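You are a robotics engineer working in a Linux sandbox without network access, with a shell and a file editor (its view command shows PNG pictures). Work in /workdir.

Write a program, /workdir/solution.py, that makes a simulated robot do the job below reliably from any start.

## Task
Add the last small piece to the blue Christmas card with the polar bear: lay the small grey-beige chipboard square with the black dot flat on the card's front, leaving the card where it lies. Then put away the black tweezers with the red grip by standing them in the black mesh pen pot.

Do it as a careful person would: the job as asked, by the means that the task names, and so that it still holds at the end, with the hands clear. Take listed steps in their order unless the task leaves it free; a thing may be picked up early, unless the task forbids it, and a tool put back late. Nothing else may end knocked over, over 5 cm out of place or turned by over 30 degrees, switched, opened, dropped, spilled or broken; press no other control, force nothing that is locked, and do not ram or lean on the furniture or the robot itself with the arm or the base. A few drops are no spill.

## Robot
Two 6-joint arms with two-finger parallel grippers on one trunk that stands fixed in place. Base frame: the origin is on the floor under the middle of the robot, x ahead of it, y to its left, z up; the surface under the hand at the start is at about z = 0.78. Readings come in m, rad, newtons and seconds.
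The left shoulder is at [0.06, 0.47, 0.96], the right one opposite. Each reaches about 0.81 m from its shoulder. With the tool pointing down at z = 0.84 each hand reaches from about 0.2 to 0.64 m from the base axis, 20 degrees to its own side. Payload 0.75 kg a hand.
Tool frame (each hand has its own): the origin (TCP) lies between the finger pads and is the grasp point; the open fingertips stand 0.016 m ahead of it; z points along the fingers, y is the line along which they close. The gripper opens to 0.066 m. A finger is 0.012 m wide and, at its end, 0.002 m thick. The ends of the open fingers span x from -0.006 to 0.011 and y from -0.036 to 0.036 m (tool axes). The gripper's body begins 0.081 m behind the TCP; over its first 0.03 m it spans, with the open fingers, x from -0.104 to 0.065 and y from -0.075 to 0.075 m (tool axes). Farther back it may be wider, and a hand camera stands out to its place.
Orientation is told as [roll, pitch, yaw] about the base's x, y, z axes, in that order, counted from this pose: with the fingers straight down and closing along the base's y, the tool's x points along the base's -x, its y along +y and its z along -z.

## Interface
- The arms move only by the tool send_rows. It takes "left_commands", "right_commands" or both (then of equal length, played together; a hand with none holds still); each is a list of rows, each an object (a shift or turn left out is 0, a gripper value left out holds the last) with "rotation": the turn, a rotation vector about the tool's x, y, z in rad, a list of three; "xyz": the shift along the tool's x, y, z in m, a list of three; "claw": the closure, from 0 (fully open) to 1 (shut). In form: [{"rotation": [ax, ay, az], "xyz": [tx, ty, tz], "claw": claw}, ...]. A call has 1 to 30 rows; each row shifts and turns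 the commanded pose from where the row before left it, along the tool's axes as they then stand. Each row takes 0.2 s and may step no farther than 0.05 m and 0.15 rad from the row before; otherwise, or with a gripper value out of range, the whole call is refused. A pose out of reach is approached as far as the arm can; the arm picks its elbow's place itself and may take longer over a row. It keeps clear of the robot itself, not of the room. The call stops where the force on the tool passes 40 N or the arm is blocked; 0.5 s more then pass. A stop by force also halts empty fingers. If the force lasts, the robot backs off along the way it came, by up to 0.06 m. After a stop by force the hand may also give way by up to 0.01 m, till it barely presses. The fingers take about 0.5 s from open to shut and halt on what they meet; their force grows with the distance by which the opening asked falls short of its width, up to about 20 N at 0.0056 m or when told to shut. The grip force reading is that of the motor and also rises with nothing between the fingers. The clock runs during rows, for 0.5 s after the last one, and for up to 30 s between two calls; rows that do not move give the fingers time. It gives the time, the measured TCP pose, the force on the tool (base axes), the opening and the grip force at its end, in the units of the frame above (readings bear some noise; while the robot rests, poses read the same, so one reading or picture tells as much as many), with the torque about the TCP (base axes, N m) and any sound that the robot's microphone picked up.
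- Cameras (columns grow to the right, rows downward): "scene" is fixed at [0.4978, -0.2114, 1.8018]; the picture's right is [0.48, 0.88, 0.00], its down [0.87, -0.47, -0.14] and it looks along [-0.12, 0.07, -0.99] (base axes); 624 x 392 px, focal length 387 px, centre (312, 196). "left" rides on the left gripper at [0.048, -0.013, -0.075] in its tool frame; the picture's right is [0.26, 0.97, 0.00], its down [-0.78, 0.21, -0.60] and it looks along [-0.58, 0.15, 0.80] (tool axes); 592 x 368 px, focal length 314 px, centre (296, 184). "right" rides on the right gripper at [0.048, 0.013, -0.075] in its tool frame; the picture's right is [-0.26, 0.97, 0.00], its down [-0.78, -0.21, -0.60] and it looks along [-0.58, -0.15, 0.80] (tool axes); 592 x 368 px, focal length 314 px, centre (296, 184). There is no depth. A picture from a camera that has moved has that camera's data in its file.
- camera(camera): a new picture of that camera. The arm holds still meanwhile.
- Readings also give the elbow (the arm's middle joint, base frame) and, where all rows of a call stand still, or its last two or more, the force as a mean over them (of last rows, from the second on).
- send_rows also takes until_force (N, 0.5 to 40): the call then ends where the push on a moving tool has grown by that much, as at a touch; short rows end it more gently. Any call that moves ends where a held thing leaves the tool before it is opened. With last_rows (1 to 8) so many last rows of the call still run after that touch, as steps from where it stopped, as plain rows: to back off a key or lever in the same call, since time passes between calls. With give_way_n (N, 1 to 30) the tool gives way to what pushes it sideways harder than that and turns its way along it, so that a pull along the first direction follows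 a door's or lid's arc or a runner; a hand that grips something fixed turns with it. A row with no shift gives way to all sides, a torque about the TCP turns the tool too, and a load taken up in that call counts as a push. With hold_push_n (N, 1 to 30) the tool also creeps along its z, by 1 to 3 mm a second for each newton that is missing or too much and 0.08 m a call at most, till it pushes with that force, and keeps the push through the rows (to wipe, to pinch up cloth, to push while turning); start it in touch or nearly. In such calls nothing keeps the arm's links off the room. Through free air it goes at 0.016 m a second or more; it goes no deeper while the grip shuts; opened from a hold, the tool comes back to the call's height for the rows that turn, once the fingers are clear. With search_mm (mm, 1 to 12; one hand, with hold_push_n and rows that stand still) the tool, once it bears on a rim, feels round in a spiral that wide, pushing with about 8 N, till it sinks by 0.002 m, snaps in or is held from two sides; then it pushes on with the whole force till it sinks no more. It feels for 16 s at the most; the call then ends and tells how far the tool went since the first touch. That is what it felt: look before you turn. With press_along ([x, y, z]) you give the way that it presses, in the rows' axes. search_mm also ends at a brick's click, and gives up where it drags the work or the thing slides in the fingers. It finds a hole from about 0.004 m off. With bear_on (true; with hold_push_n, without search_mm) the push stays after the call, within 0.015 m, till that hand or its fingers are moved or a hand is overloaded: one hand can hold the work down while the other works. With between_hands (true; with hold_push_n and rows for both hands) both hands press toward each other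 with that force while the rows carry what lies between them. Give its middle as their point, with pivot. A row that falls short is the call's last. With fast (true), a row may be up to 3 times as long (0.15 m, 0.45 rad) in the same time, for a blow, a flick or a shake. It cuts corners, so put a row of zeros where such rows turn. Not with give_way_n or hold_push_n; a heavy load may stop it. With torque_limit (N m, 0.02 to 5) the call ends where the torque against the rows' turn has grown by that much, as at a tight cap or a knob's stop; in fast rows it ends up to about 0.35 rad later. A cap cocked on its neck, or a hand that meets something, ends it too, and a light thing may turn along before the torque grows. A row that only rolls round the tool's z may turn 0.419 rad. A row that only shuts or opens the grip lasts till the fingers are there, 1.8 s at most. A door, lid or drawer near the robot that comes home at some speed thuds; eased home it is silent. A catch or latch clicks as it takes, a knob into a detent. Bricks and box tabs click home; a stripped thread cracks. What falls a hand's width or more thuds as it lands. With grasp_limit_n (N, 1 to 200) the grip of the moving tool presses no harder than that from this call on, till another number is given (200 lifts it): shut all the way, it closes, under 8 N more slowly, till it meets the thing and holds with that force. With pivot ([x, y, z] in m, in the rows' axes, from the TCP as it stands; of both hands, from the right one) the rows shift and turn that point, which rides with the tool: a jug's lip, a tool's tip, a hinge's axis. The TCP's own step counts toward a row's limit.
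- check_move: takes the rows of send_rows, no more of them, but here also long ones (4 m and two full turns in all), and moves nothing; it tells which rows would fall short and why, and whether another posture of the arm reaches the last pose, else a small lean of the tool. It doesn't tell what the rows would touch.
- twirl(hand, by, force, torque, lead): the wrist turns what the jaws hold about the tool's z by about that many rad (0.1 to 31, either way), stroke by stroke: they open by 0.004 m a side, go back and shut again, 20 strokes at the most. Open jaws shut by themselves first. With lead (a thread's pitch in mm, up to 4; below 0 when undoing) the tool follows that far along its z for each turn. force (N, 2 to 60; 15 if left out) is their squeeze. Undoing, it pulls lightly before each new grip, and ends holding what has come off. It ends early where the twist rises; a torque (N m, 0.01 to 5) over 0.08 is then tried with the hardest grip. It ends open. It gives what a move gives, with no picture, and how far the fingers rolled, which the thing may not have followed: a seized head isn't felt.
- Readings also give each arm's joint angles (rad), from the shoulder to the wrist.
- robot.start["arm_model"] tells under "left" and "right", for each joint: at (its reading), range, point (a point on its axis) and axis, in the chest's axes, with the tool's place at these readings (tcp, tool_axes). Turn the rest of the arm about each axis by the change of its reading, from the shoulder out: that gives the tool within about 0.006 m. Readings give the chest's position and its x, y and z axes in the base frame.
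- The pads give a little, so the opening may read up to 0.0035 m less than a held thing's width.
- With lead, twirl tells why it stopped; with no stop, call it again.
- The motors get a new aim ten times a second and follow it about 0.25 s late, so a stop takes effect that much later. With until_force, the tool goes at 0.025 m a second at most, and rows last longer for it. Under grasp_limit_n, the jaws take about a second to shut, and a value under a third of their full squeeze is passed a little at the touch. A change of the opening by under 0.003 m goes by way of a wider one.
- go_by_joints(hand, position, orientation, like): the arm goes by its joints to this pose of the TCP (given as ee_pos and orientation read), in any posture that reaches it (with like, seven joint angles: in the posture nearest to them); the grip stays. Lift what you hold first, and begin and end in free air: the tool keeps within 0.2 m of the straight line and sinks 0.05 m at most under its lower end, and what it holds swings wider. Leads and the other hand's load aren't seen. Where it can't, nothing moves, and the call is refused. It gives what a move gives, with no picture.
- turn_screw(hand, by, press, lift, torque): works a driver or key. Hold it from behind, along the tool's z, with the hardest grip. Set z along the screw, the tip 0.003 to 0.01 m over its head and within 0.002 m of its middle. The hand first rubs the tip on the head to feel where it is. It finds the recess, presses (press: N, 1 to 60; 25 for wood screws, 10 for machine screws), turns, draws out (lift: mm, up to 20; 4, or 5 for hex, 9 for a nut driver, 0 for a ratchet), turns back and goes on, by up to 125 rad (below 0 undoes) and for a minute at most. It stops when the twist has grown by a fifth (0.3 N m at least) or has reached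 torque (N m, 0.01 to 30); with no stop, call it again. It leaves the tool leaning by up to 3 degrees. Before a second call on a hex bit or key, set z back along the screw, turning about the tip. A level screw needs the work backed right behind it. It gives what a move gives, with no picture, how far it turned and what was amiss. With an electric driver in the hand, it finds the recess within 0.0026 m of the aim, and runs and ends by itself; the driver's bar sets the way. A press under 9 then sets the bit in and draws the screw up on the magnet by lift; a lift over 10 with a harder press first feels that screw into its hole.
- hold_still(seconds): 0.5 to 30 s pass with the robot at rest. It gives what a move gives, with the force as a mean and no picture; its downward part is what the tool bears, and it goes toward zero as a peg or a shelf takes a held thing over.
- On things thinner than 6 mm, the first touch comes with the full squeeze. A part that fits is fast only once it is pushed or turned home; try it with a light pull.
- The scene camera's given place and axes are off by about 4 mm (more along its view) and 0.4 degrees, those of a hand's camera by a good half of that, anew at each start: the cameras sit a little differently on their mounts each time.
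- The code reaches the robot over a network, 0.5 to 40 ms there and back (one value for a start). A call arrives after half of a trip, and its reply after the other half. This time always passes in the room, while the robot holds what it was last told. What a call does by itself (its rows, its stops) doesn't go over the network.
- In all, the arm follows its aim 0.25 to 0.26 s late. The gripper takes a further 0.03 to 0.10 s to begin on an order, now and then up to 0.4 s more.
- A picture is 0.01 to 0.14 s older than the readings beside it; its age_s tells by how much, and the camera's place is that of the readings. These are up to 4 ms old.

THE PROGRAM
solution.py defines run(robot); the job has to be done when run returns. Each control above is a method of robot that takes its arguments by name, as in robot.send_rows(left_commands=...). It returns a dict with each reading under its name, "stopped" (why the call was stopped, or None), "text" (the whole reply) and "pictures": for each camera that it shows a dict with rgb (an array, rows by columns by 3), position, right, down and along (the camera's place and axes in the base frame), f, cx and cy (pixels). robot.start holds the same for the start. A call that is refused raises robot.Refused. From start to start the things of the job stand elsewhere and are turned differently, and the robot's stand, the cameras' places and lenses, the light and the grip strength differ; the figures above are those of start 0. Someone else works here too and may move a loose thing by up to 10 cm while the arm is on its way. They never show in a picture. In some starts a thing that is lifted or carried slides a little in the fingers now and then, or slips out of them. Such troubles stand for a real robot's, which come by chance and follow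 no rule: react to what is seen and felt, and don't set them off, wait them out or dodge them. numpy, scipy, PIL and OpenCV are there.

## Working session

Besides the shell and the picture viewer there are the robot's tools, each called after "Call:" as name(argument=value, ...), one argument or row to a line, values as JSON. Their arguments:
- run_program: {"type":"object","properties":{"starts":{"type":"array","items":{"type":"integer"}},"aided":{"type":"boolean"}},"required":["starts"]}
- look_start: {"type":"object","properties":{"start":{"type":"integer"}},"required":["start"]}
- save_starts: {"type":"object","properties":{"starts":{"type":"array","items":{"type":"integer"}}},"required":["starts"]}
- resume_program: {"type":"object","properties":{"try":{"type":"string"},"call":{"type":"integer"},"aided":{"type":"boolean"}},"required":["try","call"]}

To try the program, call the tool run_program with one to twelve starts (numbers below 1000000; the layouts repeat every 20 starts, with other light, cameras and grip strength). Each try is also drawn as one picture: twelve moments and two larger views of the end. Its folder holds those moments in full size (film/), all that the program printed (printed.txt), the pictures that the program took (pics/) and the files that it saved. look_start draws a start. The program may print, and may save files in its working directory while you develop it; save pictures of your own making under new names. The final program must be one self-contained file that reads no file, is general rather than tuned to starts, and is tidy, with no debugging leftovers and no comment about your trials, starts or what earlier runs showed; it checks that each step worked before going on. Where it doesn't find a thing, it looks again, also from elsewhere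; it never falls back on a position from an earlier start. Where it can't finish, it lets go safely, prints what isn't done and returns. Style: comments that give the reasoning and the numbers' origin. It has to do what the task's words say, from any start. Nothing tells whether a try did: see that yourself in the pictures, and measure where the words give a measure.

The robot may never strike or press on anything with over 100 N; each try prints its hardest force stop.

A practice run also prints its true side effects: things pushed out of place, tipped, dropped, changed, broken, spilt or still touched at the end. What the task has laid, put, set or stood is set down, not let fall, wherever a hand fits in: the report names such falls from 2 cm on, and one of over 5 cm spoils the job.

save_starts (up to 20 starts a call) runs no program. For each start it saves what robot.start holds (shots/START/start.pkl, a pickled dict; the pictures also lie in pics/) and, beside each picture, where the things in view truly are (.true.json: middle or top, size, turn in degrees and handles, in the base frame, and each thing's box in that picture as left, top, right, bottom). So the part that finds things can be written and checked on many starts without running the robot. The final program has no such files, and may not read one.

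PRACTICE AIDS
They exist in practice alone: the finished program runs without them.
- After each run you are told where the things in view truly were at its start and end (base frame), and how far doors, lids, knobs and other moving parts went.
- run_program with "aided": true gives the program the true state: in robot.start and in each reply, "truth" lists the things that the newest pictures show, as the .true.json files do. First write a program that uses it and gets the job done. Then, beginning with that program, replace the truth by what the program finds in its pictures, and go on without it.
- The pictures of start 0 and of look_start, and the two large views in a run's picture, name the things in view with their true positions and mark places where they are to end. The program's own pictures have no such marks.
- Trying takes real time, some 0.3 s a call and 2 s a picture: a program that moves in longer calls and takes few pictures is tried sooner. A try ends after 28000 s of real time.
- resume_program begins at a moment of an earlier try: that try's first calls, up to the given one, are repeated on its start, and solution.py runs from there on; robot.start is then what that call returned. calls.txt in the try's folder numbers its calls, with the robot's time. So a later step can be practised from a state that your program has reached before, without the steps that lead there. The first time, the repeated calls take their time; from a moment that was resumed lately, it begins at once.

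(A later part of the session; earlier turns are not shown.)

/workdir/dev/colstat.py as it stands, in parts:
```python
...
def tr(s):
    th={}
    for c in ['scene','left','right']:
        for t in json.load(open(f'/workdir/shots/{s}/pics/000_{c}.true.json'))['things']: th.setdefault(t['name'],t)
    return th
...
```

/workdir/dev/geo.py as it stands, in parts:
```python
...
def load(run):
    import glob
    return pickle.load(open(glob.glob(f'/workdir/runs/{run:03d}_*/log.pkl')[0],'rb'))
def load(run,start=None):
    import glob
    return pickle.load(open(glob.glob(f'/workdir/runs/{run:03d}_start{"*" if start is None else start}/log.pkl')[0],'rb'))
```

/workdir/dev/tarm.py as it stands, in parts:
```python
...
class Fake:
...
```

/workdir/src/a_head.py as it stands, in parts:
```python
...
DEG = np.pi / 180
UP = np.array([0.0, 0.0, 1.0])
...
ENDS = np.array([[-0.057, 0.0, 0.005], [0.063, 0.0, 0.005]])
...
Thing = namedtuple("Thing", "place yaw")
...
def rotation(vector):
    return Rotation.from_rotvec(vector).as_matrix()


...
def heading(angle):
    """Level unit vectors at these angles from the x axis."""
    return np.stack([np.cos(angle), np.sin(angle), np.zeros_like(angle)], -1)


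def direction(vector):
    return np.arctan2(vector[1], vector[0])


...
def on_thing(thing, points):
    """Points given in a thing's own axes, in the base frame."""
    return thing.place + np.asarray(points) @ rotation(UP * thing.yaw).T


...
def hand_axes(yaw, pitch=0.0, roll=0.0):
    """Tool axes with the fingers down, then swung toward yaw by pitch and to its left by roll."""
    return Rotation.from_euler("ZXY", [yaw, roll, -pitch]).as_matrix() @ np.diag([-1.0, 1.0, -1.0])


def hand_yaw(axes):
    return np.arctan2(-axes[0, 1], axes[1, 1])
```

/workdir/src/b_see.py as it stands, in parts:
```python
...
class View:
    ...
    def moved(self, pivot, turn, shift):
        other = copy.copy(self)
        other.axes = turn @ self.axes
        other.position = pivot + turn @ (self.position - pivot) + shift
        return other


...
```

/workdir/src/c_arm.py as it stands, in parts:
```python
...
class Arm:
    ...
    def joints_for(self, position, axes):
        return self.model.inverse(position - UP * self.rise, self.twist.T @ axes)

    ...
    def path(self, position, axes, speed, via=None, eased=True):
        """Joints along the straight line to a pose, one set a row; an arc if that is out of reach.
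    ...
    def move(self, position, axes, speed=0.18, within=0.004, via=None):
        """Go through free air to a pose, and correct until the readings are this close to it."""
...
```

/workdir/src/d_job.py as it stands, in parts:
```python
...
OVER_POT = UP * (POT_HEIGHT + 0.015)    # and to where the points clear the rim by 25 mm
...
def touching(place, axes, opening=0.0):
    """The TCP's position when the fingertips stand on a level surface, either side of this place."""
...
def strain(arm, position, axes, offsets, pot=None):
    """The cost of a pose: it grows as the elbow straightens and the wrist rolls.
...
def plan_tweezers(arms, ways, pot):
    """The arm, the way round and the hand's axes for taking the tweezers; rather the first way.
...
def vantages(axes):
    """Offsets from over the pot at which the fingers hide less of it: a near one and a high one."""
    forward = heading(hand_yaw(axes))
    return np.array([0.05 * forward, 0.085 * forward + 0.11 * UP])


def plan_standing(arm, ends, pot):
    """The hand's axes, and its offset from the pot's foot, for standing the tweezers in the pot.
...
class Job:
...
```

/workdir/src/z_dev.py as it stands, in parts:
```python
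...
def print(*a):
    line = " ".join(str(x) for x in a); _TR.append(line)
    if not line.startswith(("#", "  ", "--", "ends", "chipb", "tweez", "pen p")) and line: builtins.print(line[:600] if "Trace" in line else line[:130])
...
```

```bash
cd /workdir && head -c 29000 src/d_job.py
```

```text
# ---------------------------------------------------------------- choosing poses

# How a thing is taken: with what opening and squeeze, and the widths that tell that it is held.
# The views are where the hand looks from, from the grasp pose in tool axes: far enough apart to
# level it by.
Grasp = namedtuple("Grasp", "name finder opening forces widths views")
# 7 mm to spare on each side of the board, and a squeeze light enough not to buckle it.
SQUARE = Grasp("the square", find_square, 0.05, [10], (0.029, 0.04),
               np.array([[0.03, 0, -0.10], [0, 0, -0.055]]))
# The tweezers lie among other things: the fingers open only 5 mm wider a side than the handle,
# and the hand keeps farther back while they are still wide open.
TWEEZERS = Grasp("the tweezers", find_tweezers, 0.025, [4, 16], (0.004, 0.02),
                 np.array([[0.04, 0, -0.13], [0.025, 0, -0.075]]))

CARRY_HEIGHT = 0.018                    # of the square: over the card's bow, yet hardly a fall
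HALFWAY = UP * 0.032                    # from the tweezers' stand to where the fingertips are over the rim
OVER_POT = UP * (POT_HEIGHT + 0.015)    # and to where the points clear the rim by 25 mm
SIDE_TURNS = np.arange(0, 360, 90) * DEG
ALL_TURNS = np.arange(0, 360, 15) * DEG


def touching(place, axes, opening=0.0):
    """The TCP's position when the fingertips stand on a level surface, either side of this place."""
    corners = np.array([TIP_NEAR, TIP_FAR]) @ axes.T
    # An upright finger stands on its whole end, a leaning one on its lower corner.
    weights = np.exp(-corners[:, 2] / 0.003)
    # The finger's outer side stands out 2 mm beyond its inner face, and is as much wider.
    lowest = corners[:, 2].min() - abs(axes[2, 1]) * opening / 2 - 0.002 * np.abs(axes[2, :2]).sum()
    return place - np.r_[weights @ corners[:, :2] / weights.sum(), lowest]


def backed_off(position, axes):
    """The place back along the fingers from which the hand is clear of everything on the table."""
    return position + axes[:, 2] * max(0.0, SAFE_Z - position[2]) / axes[2, 2]


def hand_points(position, axes, opening):
    """Points on the fingers' edges and on the front of the gripper's body, whose size is given."""
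    body = np.mgrid[-0.104:0.065:8j, -0.075:0.075:7j, -0.081:-0.081:1j].reshape(3, -1).T
    back = np.linspace(0, 0.1, 21)[:, None]
    edges = np.vstack([TIP_NEAR + back * EDGE_NEAR, TIP_FAR + back * EDGE_FAR])
    return position + np.vstack([body] + [on_finger(edges, side, opening) for side in (-1, 1)]) @ axes.T


def clearance(points, pot):
    """The gap between the pot's wall and the nearest of these points."""
    if pot is None:
        return np.inf
    gaps = [abs(level_distance(points, pot.place) - POT_RADIUS), points[:, 2] - pot.place[2] - POT_HEIGHT]
    return np.hypot(*np.maximum(gaps, 0)).min()


def strain(arm, position, axes, offsets, pot=None):
    """The cost of a pose: it grows as the elbow straightens and the wrist rolls.

    It is infinite if the pose, or one at these offsets from it, is out of reach or near the pot.
    The last 2 cm of reach (the elbow under 0.72) cost much, since the readings err by half of that.
    """
    for offset in np.vstack([heading(arm.bearing(position)) * 0.004, offsets]):
        if (not arm.reaches(position + offset, axes)
                or clearance(hand_points(position + offset, axes, FULL_OPENING), pot) < 0.01):
            return np.inf
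    joints = arm.joints_for(position, axes)
    stretch = np.maximum([0.9, 0.72] - joints[ELBOW], 0) @ [0.6, 2.0]
    return stretch + 0.15 * abs(joints[3]) + 0.1 * joints[5] ** 2


def easiest_yaw(arm, thing, pitch, turns, pot):
    """The cost and the hand's yaw for holding the square here, out of these turns from its sides."""
    def cost(turn):
        axes = hand_axes(thing.yaw + turn, pitch)
        position = touching(thing.place, axes)
        # A stretched arm cannot carry the square on a level.
        stretched = arm.joints_for(position, axes)[ELBOW] < STRETCHED + 0.06
        askew = abs(wrapped(turn, 90 * DEG))
        return askew + 0.6 * stretched + strain(arm, position, axes, axes @ SQUARE.views[0], pot)
    return min((cost(turn), thing.yaw + turn) for turn in turns)


def plan_square(arms, square, goal, pot):
    """The arm, yaw and pitch for taking the square so that it can be laid at the goal; or None.

    The hand may lean to reach farther, by the same angle at both ends so that the square stays flat.
    """
    best, plan = np.inf, None
    for pitch, arm in product(np.array([0, 10, 20, 28, 35]) * DEG, arms):
        cost, yaw = easiest_yaw(arm, square, pitch, SIDE_TURNS, pot)
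        if pitch + cost < best:
            cost += pitch + easiest_yaw(arm, goal, pitch, ALL_TURNS, pot)[0]
            if cost < best:
                best, plan = cost, (arm, yaw, pitch)
    return plan


def goal_on(card):
    return Thing(on_thing(card, LAY_PLACE + UP * CARD_TOP), card.yaw)


def handover_place(scene):
    """A patch of bare wood midway between the arms, where one can lay the square for the other."""
    points, tones = scene.plan(TABLE_Z, 0.004, (0.38, 0.0), 0.14)
    room = cv2.distanceTransform(np.pad(np.uint8(is_wood(tones)), 1), cv2.DIST_L2, 3)[1:-1, 1:-1] * 0.004
    if room.max() < 0.04:
        raise Setback("no arm reaches both the square and the card")
    return Thing(points[peak((room >= 0.04) - np.abs(points[..., 1]))], 0.0)


def plan_tweezers(arms, ways, pot):
    """The arm, the way round and the hand's axes for taking the tweezers; rather the first way.

    The more the fingers lean along the tweezers, the less the hand has to swing to stand them
    up; at 45 degrees its camera is only 15 mm over the table. To reach far and to keep off what
    lies beyond, the hand also rolls and yaws outward. The roll is small, or the outer finger
    would pass over the 9 mm high handle; the yaw just turns the tweezers as the grip shuts.
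    """
    options = []
    angles = np.array(list(product([42, 34, 26], range(-16, 17, 4), range(-44, 45, 4)))) * DEG
    for arm, way, (pitch, roll, skew) in product(arms, ways, angles):
        outward = np.sin(arm.bearing(way.place) - way.yaw)
        cost = 10 * (skew - 5 * DEG * outward) ** 2 + 15 * (roll - 10 * DEG * outward) ** 2 - 2 * pitch
        cost += (way is not ways[0]) + 5 * level_distance(pot.place, arm.shoulder)
        options.append((cost, arm, way, (way.yaw + skew, pitch, roll)))
    best, plan = np.inf, None
    for cost, arm, way, turns in sorted(options, key=lambda option: option[0]):
        if cost >= best:
            break
        axes = hand_axes(*turns)
        cost += strain(arm, touching(way.place, axes), axes, TWEEZERS.views @ axes.T, pot)
        if cost < best:
            best, plan = cost, (arm, way, axes)
    if plan is None:
        raise Setback("no hand can get at the tweezers")
    return plan


def vantages(axes):
    """Offsets from over the pot at which the fingers hide less of it: a near one and a high one."""
    forward = heading(hand_yaw(axes))
    return np.array([0.05 * forward, 0.085 * forward + 0.11 * UP])


def plan_standing(arm, ends, pot):
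    """The hand's axes, and its offset from the pot's foot, for standing the tweezers in the pot.

    Their two ends are given in tool axes. They lean away from the hand as they will rest against
    the rim, steeply enough not to slide. The fingers dip 3 cm into the pot: they go where they are
    4 mm clear of its wall, and as low as that allows, down to where the points are on its floor.
    """
    tail, points = ends
    along = (points - tail) / np.linalg.norm(points - tail)
    axes = Rotation.align_vectors(hand_axes(0.0, 22 * DEG).T[[2, 1]], [along, [0, 1, 0]], [1000, 1])[0]
    axes = axes.as_matrix()
    parts = pot.place + np.vstack([hand_points(0, axes, 0.02), np.linspace(tail, points, 25) @ axes.T])
    offsets = np.mgrid[-0.02:0.021:0.002, 0:1, 0.008:0.025:0.003].reshape(3, -1).T + UP * POT_FLOOR - axes @ points
    inside = max(offsets, key=lambda offset: min(clearance(parts + offset, pot), 0.007) - 0.05 * offset[2])

    def cost(turn):
        # The hand rather stays on the side of the pot that it comes from.
        detour = abs(wrapped(hand_yaw(turn @ axes) - direction(arm.pose[0] - pot.place)))
        stops = [OVER_POT, *(OVER_POT + vantages(turn @ axes))]
        return 0.3 * detour + strain(arm, pot.place + turn @ inside, turn @ axes, stops)

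    turn = min(rotation(ALL_TURNS[:, None] * UP), key=cost)
    if cost(turn) == np.inf:
        raise Setback("the pot is out of reach")
    return turn @ axes, turn @ inside


# ---------------------------------------------------------------- the job

class Job:
    def __init__(self, robot):
        self.robot = robot
        self.arms = [Arm(robot, "left"), Arm(robot, "right")]
        self.wood = wood_tone(robot.start["pictures"]["scene"])
        self.pot = None
        self.taken_from = {}    # for an arm that has gripped something: its read pose there

    # ---- finding

    def scene(self):
        return View(self.robot.camera(camera="scene")["pictures"]["scene"], self.wood)

    def find(self, finder, name, scene):
        """Find a thing in the fixed camera's picture, or else look round with each hand."""
        thing = finder(scene) or finder(self.scene())
        for arm in self.arms:
            for inward in (20 * DEG, 55 * DEG):
                if thing is None:
                    yaw = -inward * np.sign(arm.shoulder[1])
                    arm.move(arm.shoulder + heading(yaw) * 0.36 + UP * 0.05, hand_axes(yaw), within=0.02)
                    thing = finder(arm.look())
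            self.park(arm)
        if thing is None:
            raise Setback(f"no camera shows {name}")
        return thing

    # ---- handling

    def park(self, arm):
        """Draw the hand back along its fingers and rest it where it hides none of the work."""
        position, axes = arm.pose
        rest = arm.shoulder + [0.19, 0.05 * np.sign(arm.shoulder[1]), 0.14]
        if position[2] < SAFE_Z - 0.01:
            arm.move(backed_off(position, axes), axes, within=0.02)
        arm.forget_level()
        if np.linalg.norm(position - rest) > 0.03:
            arm.move(rest, hand_axes(0.0), within=0.02)

    def take(self, arm, grasp, thing, axes_for):
        """Close in on a thing by the hand's camera, stand the fingers beside it, and grip it."""
        def look_from(offset, **options):
            arm.move(touching(thing.place, axes, opening) + offset, axes, **options)
            return arm.look()

        def found_again(view, within):
            seen = grasp.finder(view, thing)
            if seen is None or level_distance(seen.place, thing.place) > within:
                raise Setback(f"the hand does not see {grasp.name} at the same place as before")
            return seen

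        axes, opening = axes_for(thing), grasp.opening
        far, near = grasp.views @ axes.T
        arm.move(backed_off(touching(thing.place, axes) + far, axes), axes, within=0.02)
        first = look_from(far)
        thing = found_again(first, 0.05)
        second = look_from(near)
        second = arm.level(first, second, (thing.place, found_again(second, 0.02).place))
        thing = found_again(second, 0.05)
        axes = axes_for(thing)
        # Set askew, a fingertip (2 cm long at the thing's top) needs more room.
        opening += 0.02 * abs(np.tan(wrapped(hand_yaw(axes) - thing.yaw, 90 * DEG)))
        arm.set_opening(opening)
        for _ in range(3):
            for _ in range(3):
                thing = found_again(look_from(UP * 0.012, speed=0.08, within=0.002), 0.022)
                if level_distance(arm.pose[0], touching(thing.place, axes)) < 0.002:
                    break
            # The touch tells the hand's height better than the pictures did, and so the thing's place.
            arm.rise -= arm.touch_down(touching(thing.place, axes, opening), axes, 0.003)
            with suppress(Setback):
                thing = found_again(arm.look(), 0.022)
            if level_distance(arm.pose[0], touching(thing.place, axes)) < 0.0035:
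                break
        self.taken_from[arm] = arm.read_pose
        for force in grasp.forces:
            arm.grip(force)
        self.check_held(arm, grasp)
        return Thing(thing.place, hand_yaw(axes))

    @staticmethod
    def check_held(arm, grasp):
        if not grasp.widths[0] < arm.opening < grasp.widths[1]:
            raise Setback(f"the fingers are {arm.opening * 1000:.0f} mm apart and do not hold {grasp.name}")

    def carry(self, arm, position, axes, speed=0.12):
        """Take what the hand holds straight to a pose, or over the pot if that is in the way."""
        start, start_axes = arm.pose
        turn = rotation_vector(axes @ start_axes.T)
        way = [(start + (position - start) * share, rotation(turn * share) @ start_axes)
               for share in np.linspace(0, 1, 25)]
        if min(clearance(hand_points(*pose, arm.opening), self.pot) for pose in way) < 0.01:
            for point, point_axes in (way[0], way[-1]):
                arm.move(backed_off(point, point_axes), point_axes, speed, within=0.02)
        arm.move(position, axes, speed)

    def set_down(self, arm, position, axes):
        """Feel for the surface, ease off so that the opening fingers drag nothing, and let go."""
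        arm.move(position + UP * 0.007, axes, speed=0.05)
        arm.touch_down(position, axes, 0.0025)
        arm.shift(UP * 0.001, speed=0.02)
        arm.set_opening(arm.opening + 0.009)
        del self.taken_from[arm]
        arm.shift(UP * 0.015, speed=0.05)

    def clear_hands(self):
        """Put back whatever a hand still holds, and park both arms with open fingers."""
        for arm in self.arms:
            if arm in self.taken_from and arm.grip(*SQUARE.forces) > TWEEZERS.widths[0]:
                position, axes = self.taken_from[arm]
                arm.forget_level()
                if arm.pose[0][2] > position[2] + 0.06:
                    arm.move(np.r_[arm.pose[0][:2], SAFE_Z + 0.06], arm.pose[1], within=0.02)
                    arm.move(backed_off(position, axes), axes, within=0.02)
                self.carry(arm, position + UP * CARRY_HEIGHT, axes)
                self.set_down(arm, position, axes)
            self.taken_from.pop(arm, None)
            if arm.opening < 0.016:
                # Nearly shut fingers may have a thing hooked between them: straight up frees it.
                arm.set_opening(0.02)
                arm.shift(UP * 0.003, speed=0.03)
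                arm.set_opening(0.032)
                arm.shift(UP * 0.025, speed=0.03)
            self.park(arm)
            if arm.opening < 0.06:
                arm.set_opening(FULL_OPENING)

    # ---- the two steps

    def place_square(self):
        scene = self.scene()
        square = self.find(find_square, SQUARE.name, scene)
        card = self.find(find_card, "the card", scene)
        self.pot = find_pot(scene)
        plan = plan_square(self.arms, square, goal_on(card), self.pot)
        goal = goal_on(card) if plan else handover_place(scene)
        arm, yaw, pitch = plan or plan_square(self.arms, square, goal, self.pot) or (None,) * 3
        if arm is None:
            raise Setback("the square is out of reach")
        self.take(arm, SQUARE, square, lambda seen: hand_axes(yaw + wrapped(seen.yaw - yaw, 90 * DEG), pitch))
        arm.shift(UP * (CARRY_HEIGHT + CARD_TOP), speed=0.05)
        for _ in range(4):
            self.check_held(arm, SQUARE)
            axes = hand_axes(easiest_yaw(arm, goal, pitch, ALL_TURNS, self.pot)[1], pitch)
            self.carry(arm, touching(goal.place, axes) + UP * CARRY_HEIGHT, axes)
            if plan is None:
                self.set_down(arm, touching(goal.place, axes), axes)
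                raise Setback("the square has to change hands")
            seen = find_card(arm.look(), card)
            if seen is None:
                raise Setback("the card is no longer under the hand")
            card, before, goal = seen, goal, goal_on(seen)
            if level_distance(goal.place, before.place) < 0.015:
                break
        else:
            raise Setback("the card shows at another place each time")
        self.check_held(arm, SQUARE)
        self.set_down(arm, touching(goal.place, axes), axes)
        arm.set_opening(FULL_OPENING)
        arm.move(touching(goal.place, axes) + axes @ SQUARE.views[0], axes)
        view = arm.look()
        square, card = find_square(view), find_card(view, card)
        if not (square and card and level_distance(square.place, goal_on(card).place) < 0.015):
            raise Setback("the square does not lie at its place on the card")

    def draw_out(self, arm, yaw):
        """Lift the tweezers, which lay at this yaw, out from between the things on either side.

        Swinging the hand upright about its wrist takes them back along their own line and tips
        them up. The wrist rises by the 9 cm that their points would sink in that swing.
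        """
        arm.shift(UP * CARRY_HEIGHT, speed=0.08, within=0.02)
        self.check_held(arm, TWEEZERS)
        position, axes = arm.pose
        swing = rotation(heading(yaw + np.pi / 2) * 42 * DEG)
        swung = arm.wrist + swing @ (position - arm.wrist) + UP * 0.09 - heading(arm.bearing(arm.wrist)) * 0.003
        # The gripper's body stands out 0.13 m from the TCP, and must not swing low by the pot.
        if level_distance([position, swung], self.pot.place).min() > 0.18 and arm.reaches(swung, swing @ axes):
            arm.move(swung, swing @ axes, speed=0.12, within=0.02)
        else:
            arm.move(backed_off(position, axes), axes, speed=0.12, within=0.02)
        arm.forget_level()

    def enter_pot(self, arm, axes, inside):
        """Sight the pot from beside it, dip the tweezers in halfway, and sight it again from there."""
        near, high = vantages(axes)
        # They go in 8 mm farther from the rim than they will stand, so that there is room all round.
        entry = inside + 0.008 * heading(hand_yaw(axes))
        # The hand has its full height before they come within 3 cm of the pot.
        above = self.pot.place + inside + OVER_POT
        via = above + 0.07 * heading(direction(arm.pose[0] - above))
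        for vantage in (near, high, near, high, near):
            arm.move(self.pot.place + inside + OVER_POT + vantage, axes, within=0.015, via=via)
            view, via = arm.look(), None
            seen = find_pot(view, self.pot.place, 0.18, least=0.3)
            if seen:
                self.pot = find_rim(view, seen) or seen
                self.check_held(arm, TWEEZERS)
                via = self.pot.place + entry + OVER_POT
                arm.move(self.pot.place + entry + HALFWAY, axes, speed=0.12, within=0.01, via=via)
                seen = find_rim(arm.look(), self.pot)
            if seen:
                self.pot = seen
                return
        raise Setback("the hand does not see the pot")

    def leave_in_pot(self, arm, axes, inside):
        """Lower the tweezers onto the pot's floor, let go of them, and see that they stay there."""
        del self.taken_from[arm]
        low = self.pot.place + inside
        arm.move(low, axes, speed=0.07, within=0.012)
        # Held lightly, they give way in the fingers as their points meet the floor.
        arm.grip(2)
        arm.move(low - UP * 0.009, axes, speed=0.02, within=0.012)
        arm.set_opening(arm.opening + 0.004)
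        arm.set_opening(arm.opening + 0.003)
        arm.move(low + OVER_POT, axes, speed=0.06, within=0.02)
        arm.set_opening(FULL_OPENING)
        arm.move(low + OVER_POT + vantages(axes)[0], axes, within=0.02)
        view = arm.look()
        if not shows_in_pot(view, find_rim(view, self.pot) or self.pot):
            raise Setback("the hand does not see the tweezers in the pot")

    def stow_tweezers(self):
        scene = self.scene()
        self.pot = self.find(find_pot, "the pot", scene)
        if shows_in_pot(scene, self.pot):
            return
        square, card = find_square(scene), find_card(scene)
        if square and card and level_distance(square.place, goal_on(card).place) > 0.025:
            self.place_square()
            raise Setback("the square had left its place and is laid anew")
        tweezers = self.find(find_tweezers, TWEEZERS.name, scene)
        turned = Thing(on_thing(tweezers, [2 * PAD[0], 0, 0]), tweezers.yaw + np.pi)
        arm, tweezers, _ = plan_tweezers(self.arms, [tweezers, turned], self.pot)
        held = self.take(arm, TWEEZERS, tweezers, lambda seen: plan_tweezers([arm], [seen], self.pot)[2])
        position, axes = arm.pose
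        standing, inside = plan_standing(arm, (on_thing(held, ENDS) - position) @ axes, self.pot)
        self.draw_out(arm, tweezers.yaw)
        self.enter_pot(arm, standing, inside)
        self.leave_in_pot(arm, standing, inside)

    def attempt(self, step):
        """Try a step until it works, each time from a new look at the table. Tells whether it did."""
        for _ in range(ATTEMPTS):
            try:
                step()
                return True
            except (Setback, self.robot.Refused) as why:
                print("Setback:", why)
            self.tidy_up()
        return False

    def tidy_up(self):
        for _ in range(ATTEMPTS):
            with suppress(Setback, self.robot.Refused):
                return self.clear_hands()


ATTEMPTS = 8


def run(robot):
    job = Job(robot)
    job.tidy_up()
    if not job.attempt(job.place_square):
        print("Not done: the square is not on the card, and the tweezers are not put away.")
        return
    job.tidy_up()
    if not job.attempt(job.stow_tweezers):
        print("Not done: the tweezers are not seen in the pot. The square is on the card.")
    job.tidy_up()
```

```bash
cd /workdir && tail -c +29001 src/d_job.py; cat src/z_dev.py; cat build.sh
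```

```text
# ================================================================ DEV ONLY
import pickle, time as _time, traceback
np.set_printoptions(suppress=True, linewidth=200, precision=4)
LOG = []
import builtins
_TR = []
def print(*a):
    line = " ".join(str(x) for x in a); _TR.append(line)
    if not line.startswith(("#", "  ", "--", "ends", "chipb", "tweez", "pen p")) and line: builtins.print(line[:600] if "Trace" in line else line[:130])
def _truth(r):
    o = []
    for t in r.get("truth", []):
        if t["name"] in ("chipboard square", "tweezers", "pen pot", "card front"):
            k = (tuple(t["centre"]), t.get("yaw"), t.get("tilt"), t.get("now"))
            if _truth.last.get(t["name"]) != k:
                o.append(f"{t['name'][:8]}{list(k[0])} y{k[1]} t{k[2]}" + (f" now{k[3]}" if k[3] else ""))
            _truth.last[t["name"]] = k
    return " ".join(o)
_truth.last = {}
class _Spy:
    def __init__(s, robot):
        s.r = robot; s.start = robot.start; s.Refused = robot.Refused; s.n = 0
        LOG.append(dict(tag="start", r=robot.start)); s.last = robot.start
    def __getattr__(s, name):
        def call(**kw):
            r = getattr(s.r, name)(**kw); s.n += 1
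            if name != "camera": s.last = r
            LOG.append(dict(tag="pic" if name == "camera" else name, r=r, kw=kw, cam=kw.get("camera"), last=s.last, n=s.n))
            return r
        return call
def _wrap(name):
    f = getattr(Arm, name)
    def g(self, *a, **k):
        n0 = self.robot.n; res = "!"
        try:
            res = f(self, *a, **k); return res
        finally:
            p, R = self.pose; o = ""
            if name in ("move", "touch_down"):
                o = f"to {np.round(a[0], 4)} err {((p - a[0]) * 1e3).round(1)} deg {(rotation_vector(R @ a[1].T) / DEG).round(1)} F {self.reply[self.side + '_ft_force']}"
            if name == "level": o = f"twist {(rotation_vector(self.twist) / DEG).round(1)} rise {self.rise * 1e3:.1f}"
            if name == "look":
                LOG[-1].update(twist=self.twist, rise=self.rise, mount=self.mount)
            print(f"#{self.robot.n}({self.robot.n - n0}) t{self.reply['time_s']} {self.side[0]} {name} {o} w{self.opening * 1e3:.1f}/{self.reply[self.side + '_grasp_force']}",
                  "!" if isinstance(res, str) else "", _truth(LOG[-1]["r"]))
    setattr(Arm, name, g)
for _n in ("move", "touch_down", "grip", "level", "look", "set_opening"): _wrap(_n)
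def _wrapf(name):
    f = globals()[name]
    def g(*a, **k):
        r = f(*a, **k)
        print("   ", name, None if r is None else f"{(r.place * 1e3).round(1)} y{r.yaw / DEG:.1f}" if isinstance(r, Thing) else r)
        return r
    globals()[name] = g
for _n in ("find_square", "find_card", "find_pot", "find_rim", "find_tweezers", "shows_in_pot"): _wrapf(_n)
SQUARE = SQUARE._replace(finder=find_square); TWEEZERS = TWEEZERS._replace(finder=find_tweezers)
def trace(arm, tag):
    print("--", tag); arm.look()
_run = run
def run(robot):
    print(_truth(robot.start))
    spy = _Spy(robot)
    try: _run(spy); spy.camera(camera="scene"); print("# end", _truth(LOG[-1]["r"]))
    except Exception: print("Trace", traceback.format_exc()[-550:])
    finally: pickle.dump(LOG, open("log.pkl", "wb")); open("trace.txt", "w").write("\n".join(_TR) + "\n")
#!/bin/bash
# ./build.sh dev  -> with tracing;  ./build.sh -> final
cd /workdir; cat src/a_head.py src/b_see.py src/c_arm.py src/d_job.py > solution.py
[ "$1" = dev ] && cat src/z_dev.py >> solution.py
python3 -c "import solution"; wc -l solution.py
```

```bash
cd /workdir/dev && cat tplan.py; cat endst.py; cat tr.sh; ls /workdir /workdir/tries 2>/dev/null | head -60
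```

```text
from tarm import *
exec(open('/workdir/src/d_job.py').read())
from colstat import tr
def ypr(a):
    e=Rotation.from_matrix(a@np.diag([-1.,1,-1])).as_euler('ZXY',degrees=True);return (round(e[0]),round(-e[2]),round(e[1]))
if __name__=='__main__':
  for s in range(20):
    F=Fake();F.start=pickle.load(open(f'/workdir/shots/{s}/start.pkl','rb'))
    J=Job(F);v=View(F.start['pictures']['scene'],J.wood);T=tr(s)
    th=lambda n,z=.78:Thing(np.r_[T[n]['centre'][:2],z],T[n]['yaw']*DEG if 'yaw' in T[n] else np.arctan2(T[n]['axis'][1],T[n]['axis'][0])+np.pi/2)
    sq,cd,pot,tw=th('chipboard square'),th('card front'),th('pen pot'),th('tweezers',.786);tw=Thing(tw.place-.007*heading(81*DEG),76*DEG)
    t=time.time();o=[s];goal=goal_on(cd);p=plan_square(J.arms,sq,goal,pot)
    if p:
        y=easiest_yaw(p[0],goal,p[2],ALL_TURNS,pot)[1];a0,a1=hand_axes(p[1],p[2]),hand_axes(y,p[2])
        o+=[p[0].side[0],round(p[2]/DEG),'el %.2f %.2f'%(p[0].joints_for(touching(sq.place,a0),a0)[2],p[0].joints_for(touching(goal.place,a1),a1)[2]),round(wrapped(y-cd.yaw,np.pi/2)/DEG),round(time.time()-t,1)]
    t=time.time();a,_,ax=plan_tweezers(J.arms,[tw],pot);pos=touching(tw.place,ax,.026);t1=time.time()-t
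    tail,points=(on_thing(Thing(tw.place,hand_yaw(ax)),ENDS)-pos)@ax
    a.reply=dict(a.reply,right_ee_pos=pos)
    t=time.time();st,off=plan_standing(a,np.array([tail,points]),pot)
    o+=['|',a.side[0],ypr(ax),a.joints_for(pos,ax)[1:3].round(2),round(t1,1),ypr(st),a.joints_for(pot.place+off,st).round(1),((off+st@points)*1e3).round(),round(1e3*clearance(hand_points(pot.place+off,st,.021),pot)),round(time.time()-t,1)]
    print(*o)
from rep import *
import glob
for d in sorted(glob.glob('/workdir/runs/*')):
    run,start=int(d.split('/')[-1][:3]),d.split('start')[-1]
    if run not in eval(sys.argv[1]): continue
    L=load(run,start);seq=[];pot=None;sq=None;bot=[];cap=[]
    for e in L:
        if 'truth' not in e['r']: continue
        t=truth(e['r'],'tweezers');pot=truth(e['r'],'pen pot') or pot;sq=truth(e['r'],'chipboard square') or sq
        for l,nm in ((bot,'glue bottle'),(cap,'pick cap')):
            if truth(e['r'],nm): l.append(truth(e['r'],nm)['centre'])
        if t and e['tag']!='pic': seq.append((e['r']['right_grasp_force'],t,pot))
        elif t: end=t
    i=[k for k,s in enumerate(seq) if s[0]>8][-1];t,p=seq[i][1:]
    f=lambda t,p:'off %s foot %d top %d'%(((np.array(t['centre'])-p['centre'])[:2]*1e3).round(),*(np.array(t['foot_top_z'])*1e3-780))
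    g=[k for k,s in enumerate(seq) if s[0]>12][0]
    print(run,start,'held',f(t,p),'| end',f(end,pot),'cz',end['centre'][2],'| sq tilt',sq['tilt'],'| grip yaw',seq[g][1]['yaw'],'tilt',seq[g][1]['tilt'],'bottle %.0f cap %.0f'%tuple(1e3*level_distance(l[0],np.array(l[-1])) for l in (bot,cap)))
#!/bin/bash
# tr.sh run start from to : condensed trace between call numbers
awk -v a=${3:-0} -v b=${4:-9999} '/^#[0-9]/{n=substr($1,2)+0} n>=a&&n<=b' /workdir/runs/$(printf %03d $1)_start$2/trace.txt | sed -E 's/ deg \[[^]]*\]//; s/ F \[[^]]*\]//; s/ t[0-9.]+ ([lr]) / \1 /; s/ +/ /g; s/\[ /[/g; s/ yNone tNone//; s/set_opening/open/; s/move to/mv/; s/0\.([0-9]{3})[0-9]?/.\1/g' | cut -c1-150
/workdir:
build.sh
dev
pics
runs
shots
solution.py
src
src_bak1
src_bak2
start0
```

```bash
cd /workdir/dev && cat > tyaw.py <<'E'
from tarm import *
exec(open('/workdir/src/d_job.py').read())
from colstat import tr
for s in (0,3,7,12):
    F=Fake();F.start=pickle.load(open(f'/workdir/shots/{s}/start.pkl','rb'))
    J=Job(F);T=tr(s)
    th=lambda n,z=.78:Thing(np.r_[T[n]['centre'][:2],z],0)
    pot,tw=th('pen pot'),th('tweezers',.786);tw=Thing(tw.place-.007*heading(81*DEG),76*DEG)
    a,_,ax=plan_tweezers(J.arms,[tw],pot);pos=touching(tw.place,ax,.026)
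    ends=(on_thing(Thing(tw.place,hand_yaw(ax)),ENDS)-pos)@ax
    a.reply=dict(a.reply,right_ee_pos=pos)
    st,off=plan_standing(a,ends,pot)
    print(s,pot.place,a.shoulder.round(3),'from',round(direction(pos-pot.place)/DEG),'yaw',round(hand_yaw(st)/DEG))
    for y in range(-90,121,15):
        t=rotation(UP*(y*DEG-hand_yaw(st)));A=t@st;P=pot.place+t@off
        print('  ',y,*[a.joints_for(P+o,A)[2:].round(2) for o in (0,OVER_POT,*(OVER_POT+vantages(A)))],round(strain(a,P,A,[OVER_POT,*(OVER_POT+vantages(A))]),2))
E
python3 tyaw.py; python3 - <<'E'
import json,glob
for s in range(20):
    import sys; sys.path.insert(0,'/workdir/dev')
    from colstat import tr
    print(s,tr(s)['pen pot']['centre'],end='; ')
E
```

```text
0 [ 0.4   -0.276  0.78 ] [ 0.06 -0.47  0.96] from 15 yaw -45
   -90 [2.04 0.62 0.81 1.47] [1.87 0.48 1.12 1.7 ] [1.91 0.49 1.17 1.57] [1.63 0.45 1.53 1.64] 0.31
   -75 [1.95 0.57 0.95 1.26] [1.78 0.48 1.25 1.46] [1.78 0.47 1.31 1.35] [1.46 0.45 1.67 1.42] 0.25
   -60 [1.86 0.51 1.08 1.08] [1.69 0.45 1.38 1.25] [1.63 0.43 1.45 1.15] [1.26 0.43 1.82 1.23] 0.19
   -45 [1.77 0.44 1.21 0.91] [1.6  0.41 1.51 1.04] [1.48 0.38 1.58 0.97] [1.03 0.4  1.97 1.06] 0.15
   -30 [1.68 0.36 1.31 0.73] [1.51 0.35 1.62 0.84] [1.34 0.32 1.7  0.79] [0.76 0.36 2.14 0.9 ] inf
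   -15 [1.61 0.27 1.4  0.56] [1.44 0.27 1.71 0.64] [1.21 0.25 1.81 0.6 ] [0.34 0.34 2.39 0.76] inf
   0 [1.56 0.19 1.47 0.37] [1.38 0.19 1.78 0.43] [1.1  0.18 1.9  0.41] [0.2  0.26 2.49 0.54] inf
   15 [1.52 0.09 1.51 0.19] [1.34 0.1  1.82 0.21] [1.03 0.09 1.95 0.21] [0.2  0.13 2.51 0.27] inf
   30 [ 1.51 -0.    1.53 -0.  ] [ 1.33 -0.    1.84 -0.01] [ 1.   -0.    1.97 -0.  ] [ 0.2  -0.    2.52 -0.01] inf
   45 [ 1.52 -0.1   1.51 -0.19] [ 1.35 -0.1   1.82 -0.22] [ 1.03 -0.09  1.95 -0.22] [ 0.2  -0.14  2.51 -0.28] inf
   60 [ 1.56 -0.19  1.47 -0.38] [ 1.38 -0.19  1.78 -0.44] [ 1.1  -0.18  1.89 -0.42] [ 0.2  -0.27  2.49 -0.55] inf
   75 [ 1.62 -0.28  1.4  -0.56] [ 1.44 -0.28  1.7  -0.65] [ 1.21 -0.26  1.8  -0.61] [ 0.37 -0.34  2.37 -0.76] inf
   90 [ 1.69 -0.36  1.31 -0.74] [ 1.52 -0.35  1.61 -0.85] [ 1.35 -0.33  1.7  -0.8 ] [ 0.78 -0.36  2.14 -0.91] inf
   105 [ 1.77 -0.44  1.2  -0.92] [ 1.6  -0.41  1.5  -1.05] [ 1.49 -0.38  1.57 -0.98] [ 1.04 -0.4   1.97 -1.07] 0.15
   120 [ 1.86 -0.51  1.08 -1.09] [ 1.7  -0.45  1.38 -1.26] [ 1.64 -0.43  1.44 -1.16] [ 1.27 -0.43  1.81 -1.24] 0.2
3 [ 0.321 -0.287  0.78 ] [ 0.06 -0.47  0.96] from 14 yaw -30
   -90 [2.34 0.68 0.71 1.42] [2.15 0.49 1.06 1.73] [2.19 0.49 1.14 1.56] [1.9  0.45 1.54 1.63] 0.31
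   -75 [2.26 0.63 0.84 1.22] [2.08 0.49 1.19 1.47] [2.08 0.48 1.26 1.33] [1.76 0.45 1.64 1.39] 0.24
   -60 [2.18 0.55 0.96 1.05] [2.   0.47 1.3  1.25] [1.96 0.44 1.37 1.13] [1.61 0.42 1.75 1.2 ] 0.19
   -45 [2.1  0.48 1.08 0.88] [1.93 0.42 1.41 1.05] [1.84 0.39 1.48 0.95] [1.46 0.38 1.85 1.02] 0.15
   -30 [2.03 0.39 1.17 0.72] [1.86 0.36 1.51 0.85] [1.72 0.33 1.57 0.77] [1.3  0.33 1.96 0.84] 0.11
   -15 [1.96 0.3  1.25 0.56] [1.79 0.29 1.59 0.66] [1.62 0.26 1.66 0.6 ] [1.15 0.28 2.06 0.66] inf
   0 [1.91 0.22 1.32 0.39] [1.74 0.21 1.65 0.46] [1.54 0.19 1.72 0.43] [1.02 0.21 2.14 0.48] inf
   15 [1.88 0.12 1.36 0.23] [1.71 0.12 1.69 0.27] [1.48 0.11 1.77 0.25] [0.92 0.13 2.21 0.28] inf
   30 [1.86 0.03 1.38 0.06] [1.69 0.03 1.71 0.07] [1.46 0.03 1.79 0.06] [0.87 0.03 2.24 0.07] inf
   45 [ 1.86 -0.06  1.37 -0.11] [ 1.7  -0.06  1.71 -0.13] [ 1.46 -0.06  1.79 -0.12] [ 0.88 -0.06  2.23 -0.14] inf
   60 [ 1.89 -0.15  1.35 -0.28] [ 1.72 -0.15  1.68 -0.33] [ 1.5  -0.14  1.76 -0.31] [ 0.95 -0.15  2.19 -0.35] inf
   75 [ 1.93 -0.24  1.3  -0.45] [ 1.76 -0.24  1.63 -0.53] [ 1.57 -0.21  1.7  -0.48] [ 1.06 -0.23  2.12 -0.54] inf
   90 [ 1.98 -0.33  1.23 -0.61] [ 1.81 -0.31  1.56 -0.72] [ 1.65 -0.28  1.63 -0.66] [ 1.2  -0.3   2.02 -0.72] 0.09
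   105 [ 2.05 -0.42  1.14 -0.77] [ 1.88 -0.38  1.48 -0.92] [ 1.76 -0.35  1.54 -0.83] [ 1.35 -0.35  1.92 -0.9 ] 0.12
   120 [ 2.13 -0.5   1.04 -0.93] [ 1.95 -0.44  1.38 -1.12] [ 1.88 -0.41  1.44 -1.01] [ 1.51 -0.4   1.82 -1.07] 0.16
7 [ 0.324 -0.271  0.78 ] [ 0.06 -0.47  0.96] from 19 yaw -30
   -90 [2.3  0.68 0.69 1.47] [2.12 0.48 1.04 1.77] [2.17 0.49 1.12 1.61] [1.88 0.45 1.51 1.67] 0.32
   -75 [2.23 0.63 0.83 1.26] [2.05 0.49 1.17 1.51] [2.06 0.48 1.24 1.37] [1.75 0.45 1.62 1.44] 0.25
   -60 [2.14 0.56 0.96 1.08] [1.97 0.47 1.29 1.29] [1.93 0.45 1.36 1.17] [1.59 0.43 1.73 1.24] 0.2
   -45 [2.06 0.48 1.08 0.91] [1.89 0.43 1.41 1.08] [1.81 0.4  1.47 0.98] [1.43 0.39 1.85 1.05] 0.16
   -30 [1.98 0.4  1.18 0.75] [1.82 0.37 1.51 0.89] [1.69 0.34 1.57 0.81] [1.26 0.35 1.96 0.88] 0.12
   -15 [1.92 0.32 1.26 0.59] [1.75 0.3  1.59 0.69] [1.58 0.27 1.66 0.63] [1.1  0.29 2.07 0.7 ] inf
   0 [1.86 0.23 1.33 0.42] [1.69 0.22 1.66 0.5 ] [1.49 0.2  1.74 0.46] [0.95 0.22 2.16 0.52] inf
   15 [1.82 0.14 1.38 0.25] [1.66 0.13 1.71 0.3 ] [1.42 0.12 1.79 0.27] [0.83 0.14 2.24 0.32] inf
   30 [1.8  0.04 1.4  0.08] [1.64 0.04 1.73 0.09] [1.39 0.04 1.81 0.09] [0.76 0.05 2.29 0.1 ] inf
   45 [ 1.8  -0.05  1.4  -0.09] [ 1.64 -0.05  1.73 -0.11] [ 1.39 -0.05  1.81 -0.1 ] [ 0.76 -0.05  2.29 -0.12] inf
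   60 [ 1.83 -0.14  1.37 -0.26] [ 1.66 -0.14  1.71 -0.31] [ 1.43 -0.13  1.79 -0.29] [ 0.83 -0.15  2.24 -0.33] inf
   75 [ 1.86 -0.23  1.33 -0.43] [ 1.7  -0.23  1.66 -0.51] [ 1.49 -0.21  1.73 -0.47] [ 0.96 -0.23  2.16 -0.53] inf
   90 [ 1.92 -0.32  1.26 -0.6 ] [ 1.75 -0.31  1.59 -0.71] [ 1.58 -0.28  1.66 -0.65] [ 1.11 -0.29  2.06 -0.72] inf
   105 [ 1.99 -0.41  1.17 -0.76] [ 1.82 -0.37  1.5  -0.9 ] [ 1.69 -0.34  1.57 -0.82] [ 1.27 -0.35  1.95 -0.89] 0.12
   120 [ 2.07 -0.49  1.07 -0.93] [ 1.9  -0.43  1.4  -1.1 ] [ 1.81 -0.4   1.46 -1.  ] [ 1.44 -0.39  1.84 -1.07] 0.16
12 [ 0.406 -0.375  0.78 ] [ 0.06 -0.47  0.96] from 32 yaw 90
   -90 [2.08 0.59 0.91 1.22] [1.91 0.48 1.23 1.44] [1.91 0.47 1.29 1.31] [1.59 0.45 1.66 1.39] 0.24
   -75 [2.   0.52 1.04 1.05] [1.83 0.45 1.36 1.22] [1.77 0.43 1.42 1.12] [1.41 0.42 1.79 1.2 ] 0.19
   -60 [1.91 0.44 1.16 0.88] [1.75 0.41 1.47 1.02] [1.64 0.38 1.54 0.94] [1.22 0.38 1.92 1.02] 0.14
   -45 [1.84 0.36 1.26 0.71] [1.67 0.34 1.57 0.82] [1.51 0.32 1.65 0.76] [1.03 0.34 2.05 0.84] inf
   -30 [1.77 0.28 1.34 0.54] [1.6  0.27 1.66 0.63] [1.4  0.25 1.74 0.58] [0.82 0.28 2.18 0.67] inf
   -15 [1.72 0.19 1.4  0.36] [1.55 0.19 1.72 0.42] [1.31 0.17 1.81 0.39] [0.61 0.21 2.31 0.47] inf
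   0 [1.69 0.1  1.44 0.18] [1.52 0.1  1.76 0.21] [1.25 0.09 1.86 0.2 ] [0.4  0.12 2.44 0.26] inf
   15 [1.68 0.   1.46 0.  ] [1.51 0.   1.78 0.  ] [1.23 0.   1.88 0.  ] [0.2  0.   2.55 0.01] inf
   30 [ 1.69 -0.09  1.44 -0.18] [ 1.52 -0.09  1.76 -0.21] [ 1.25 -0.09  1.86 -0.19] [ 0.39 -0.12  2.44 -0.25] inf
   45 [ 1.72 -0.18  1.4  -0.35] [ 1.55 -0.18  1.72 -0.41] [ 1.31 -0.17  1.82 -0.39] [ 0.61 -0.21  2.32 -0.47] inf
   60 [ 1.77 -0.27  1.34 -0.53] [ 1.6  -0.27  1.66 -0.62] [ 1.4  -0.25  1.74 -0.57] [ 0.82 -0.28  2.19 -0.66] inf
   75 [ 1.83 -0.36  1.26 -0.7 ] [ 1.67 -0.34  1.58 -0.82] [ 1.51 -0.32  1.65 -0.75] [ 1.02 -0.34  2.06 -0.84] inf
   90 [ 1.91 -0.44  1.16 -0.87] [ 1.74 -0.4   1.47 -1.01] [ 1.63 -0.38  1.54 -0.93] [ 1.22 -0.38  1.93 -1.01] 0.14
   105 [ 2.   -0.52  1.05 -1.04] [ 1.83 -0.45  1.36 -1.22] [ 1.77 -0.43  1.43 -1.11] [ 1.4  -0.42  1.8  -1.19] 0.19
   120 [ 2.08 -0.59  0.92 -1.22] [ 1.91 -0.48  1.24 -1.43] [ 1.9  -0.47  1.3  -1.31] [ 1.58 -0.45  1.67 -1.38] 0.24
0 [0.4, -0.276, 0.829]; 1 [0.355, -0.306, 0.829]; 2 [0.365, -0.376, 0.829]; 3 [0.321, -0.287, 0.829]; 4 [0.422, -0.325, 0.829]; 5 [0.441, -0.239, 0.829]; 6 [0.442, -0.39, 0.829]; 7 [0.324, -0.271, 0.829]; 8 [0.449, -0.304, 0.829]; 9 [0.339, -0.24, 0.829]; 10 [0.428, -0.351, 0.829]; 11 [0.385, -0.243, 0.829]; 12 [0.406, -0.375, 0.829]; 13 [0.393, -0.297, 0.829]; 14 [0.363, -0.388, 0.829]; 15 [0.325, -0.316, 0.829]; 16 [0.413, -0.351, 0.829]; 17 [0.371, -0.299, 0.829]; 18 [0.365, -0.4, 0.829]; 19 [0.425, -0.243, 0.829]; 
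```

```bash
cd /workdir && cp -r src src_bak3 && python3 - <<'E'
import sys
sys.path.insert(0,'/workdir/dev'); from sub import sub
sub('d_job.py',[('''def vantages(axes):
    """Offsets from over the pot at which the fingers hide less of it: a near one and a high one."""
    forward = heading(hand_yaw(axes))
    return np.array([0.05 * forward, 0.085 * forward + 0.11 * UP])
''','''def vantage(axes):
    """From the tweezers' stand to just beyond the pot, where the fingers hide little of it."""
    return OVER_POT + 0.05 * heading(hand_yaw(axes))
'''),
('''        stops = [OVER_POT, *(OVER_POT + vantages(turn @ axes))]
        return 0.3 * detour + strain(arm, pot.place + turn @ inside, turn @ axes, stops)
''','''        stops = [OVER_POT, vantage(turn @ axes)]
        return 0.3 * detour + strain(arm, pot.place + turn @ inside, turn @ axes, stops)
'''),
('''        near, high = vantages(axes)
        # They go in 8 mm farther from the rim than they will stand, so that there is room all round.
        entry = inside + 0.008 * heading(hand_yaw(axes))
''','''        yaw = hand_yaw(axes)
        near = inside + vantage(axes), axes
        # From this height the picture also takes in the 10 cm by which the pot may have been moved.
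        high = 0.27 * UP - 0.04 * heading(yaw), hand_axes(yaw)
        # They go in 8 mm farther from the rim than they will stand, so that there is room all round.
        entry = inside + 0.008 * heading(yaw)
'''),
('''        for vantage in (near, high, near, high, near):
            arm.move(self.pot.place + inside + OVER_POT + vantage, axes, within=0.015, via=via)
''','''        for offset, view_axes in (near, high, near, high, near):
            arm.move(self.pot.place + offset, view_axes, within=0.015, via=via)
'''),
('low + OVER_POT + vantages(axes)[0], axes','low + vantage(axes), axes')])
E
./build.sh dev; cd dev; python3 tplan.py | sed 's/.*|//'
```

```text
1330 solution.py
 r (68, 42, -8) [1.07 0.84] 0.0 (15, -26, 0) [0.5 0.6 1.5 0.1 1.5 0.2] [ 4.  1. 11.] 9 0.0
 r (68, 42, -8) [1.07 0.84] 0.1 (15, -26, 0) [0.5 0.4 1.8 0.1 1.4 0.2] [ 4.  1. 11.] 9 0.1
 r (68, 42, -8) [1.07 0.83] 0.0 (30, -26, 0) [ 0.3  0.4  1.9 -0.1  1.4 -0.1] [ 3.  2. 11.] 9 0.1
 r (68, 42, -8) [1.07 0.84] 0.0 (15, -26, 0) [0.5 0.3 1.9 0.1 1.4 0.2] [ 4.  1. 11.] 9 0.0
 r (68, 42, -8) [1.07 0.84] 0.0 (30, -26, 0) [ 0.4  0.6  1.5 -0.1  1.5 -0.1] [ 3.  2. 11.] 9 0.0
 r (68, 42, -8) [1.07 0.84] 0.0 (-15, -26, 0) [0.4 0.7 1.3 0.3 1.5 0.6] [ 4. -1. 11.] 9 0.0
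 r (68, 42, -8) [1.07 0.84] 0.0 (30, -26, 0) [ 0.3  0.5  1.5 -0.1  1.5 -0.2] [ 3.  2. 11.] 9 0.0
 r (68, 42, -12) [1.11 0.76] 0.0 (15, -26, 0) [0.6 0.4 1.8 0.1 1.4 0.3] [ 4.  1. 11.] 9 0.0
 r (68, 42, -8) [1.07 0.83] 0.1 (60, -26, 0) [ 0.5  0.6  1.4 -0.2  1.5 -0.5] [ 2.  3. 11.] 9 0.1
 r (68, 42, -8) [1.07 0.84] 0.1 (15, -26, 0) [0.6 0.5 1.7 0.2 1.4 0.3] [ 4.  1. 11.] 9 0.1
 r (68, 42, -12) [1.11 0.76] 0.0 (30, -26, 0) [ 0.4  0.5  1.5 -0.1  1.5 -0.2] [ 3.  2. 11.] 9 0.1
 r (68, 42, -8) [1.07 0.84] 0.1 (15, -26, 0) [0.6 0.6 1.5 0.1 1.5 0.3] [ 4.  1. 11.] 9 0.1
 r (68, 42, -8) [1.07 0.84] 0.1 (30, -26, 0) [ 0.3  0.5  1.7 -0.1  1.4 -0.2] [ 3.  2. 11.] 9 0.1
 r (68, 42, -8) [1.07 0.84] 0.1 (15, -26, 0) [0.4 0.5 1.6 0.1 1.5 0.2] [ 4.  1. 11.] 9 0.1
 r (68, 42, -8) [1.07 0.84] 0.1 (30, -26, 0) [ 0.3  0.3  1.9 -0.1  1.4 -0.2] [ 3.  2. 11.] 9 0.1
 r (68, 42, -8) [1.07 0.84] 0.1 (15, -26, 0) [0.5 0.3 1.9 0.1 1.3 0.2] [ 4.  1. 11.] 9 0.1
 r (68, 42, -12) [1.11 0.76] 0.1 (30, -26, 0) [ 0.4  0.5  1.6 -0.1  1.5 -0.1] [ 3.  2. 11.] 9 0.1
 r (68, 42, -8) [1.07 0.84] 0.1 (15, -26, 0) [0.5 0.4 1.7 0.1 1.4 0.2] [ 4.  1. 11.] 9 0.1
 r (68, 42, -8) [1.07 0.84] 0.1 (30, -26, 0) [ 0.3  0.3  1.9 -0.1  1.4 -0.2] [ 3.  2. 11.] 9 0.1
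 r (68, 42, -8) [1.07 0.84] 0.1 (0, -26, 0) [0.5 0.6 1.4 0.2 1.6 0.4] [ 4.  0. 11.] 9 0.1
```

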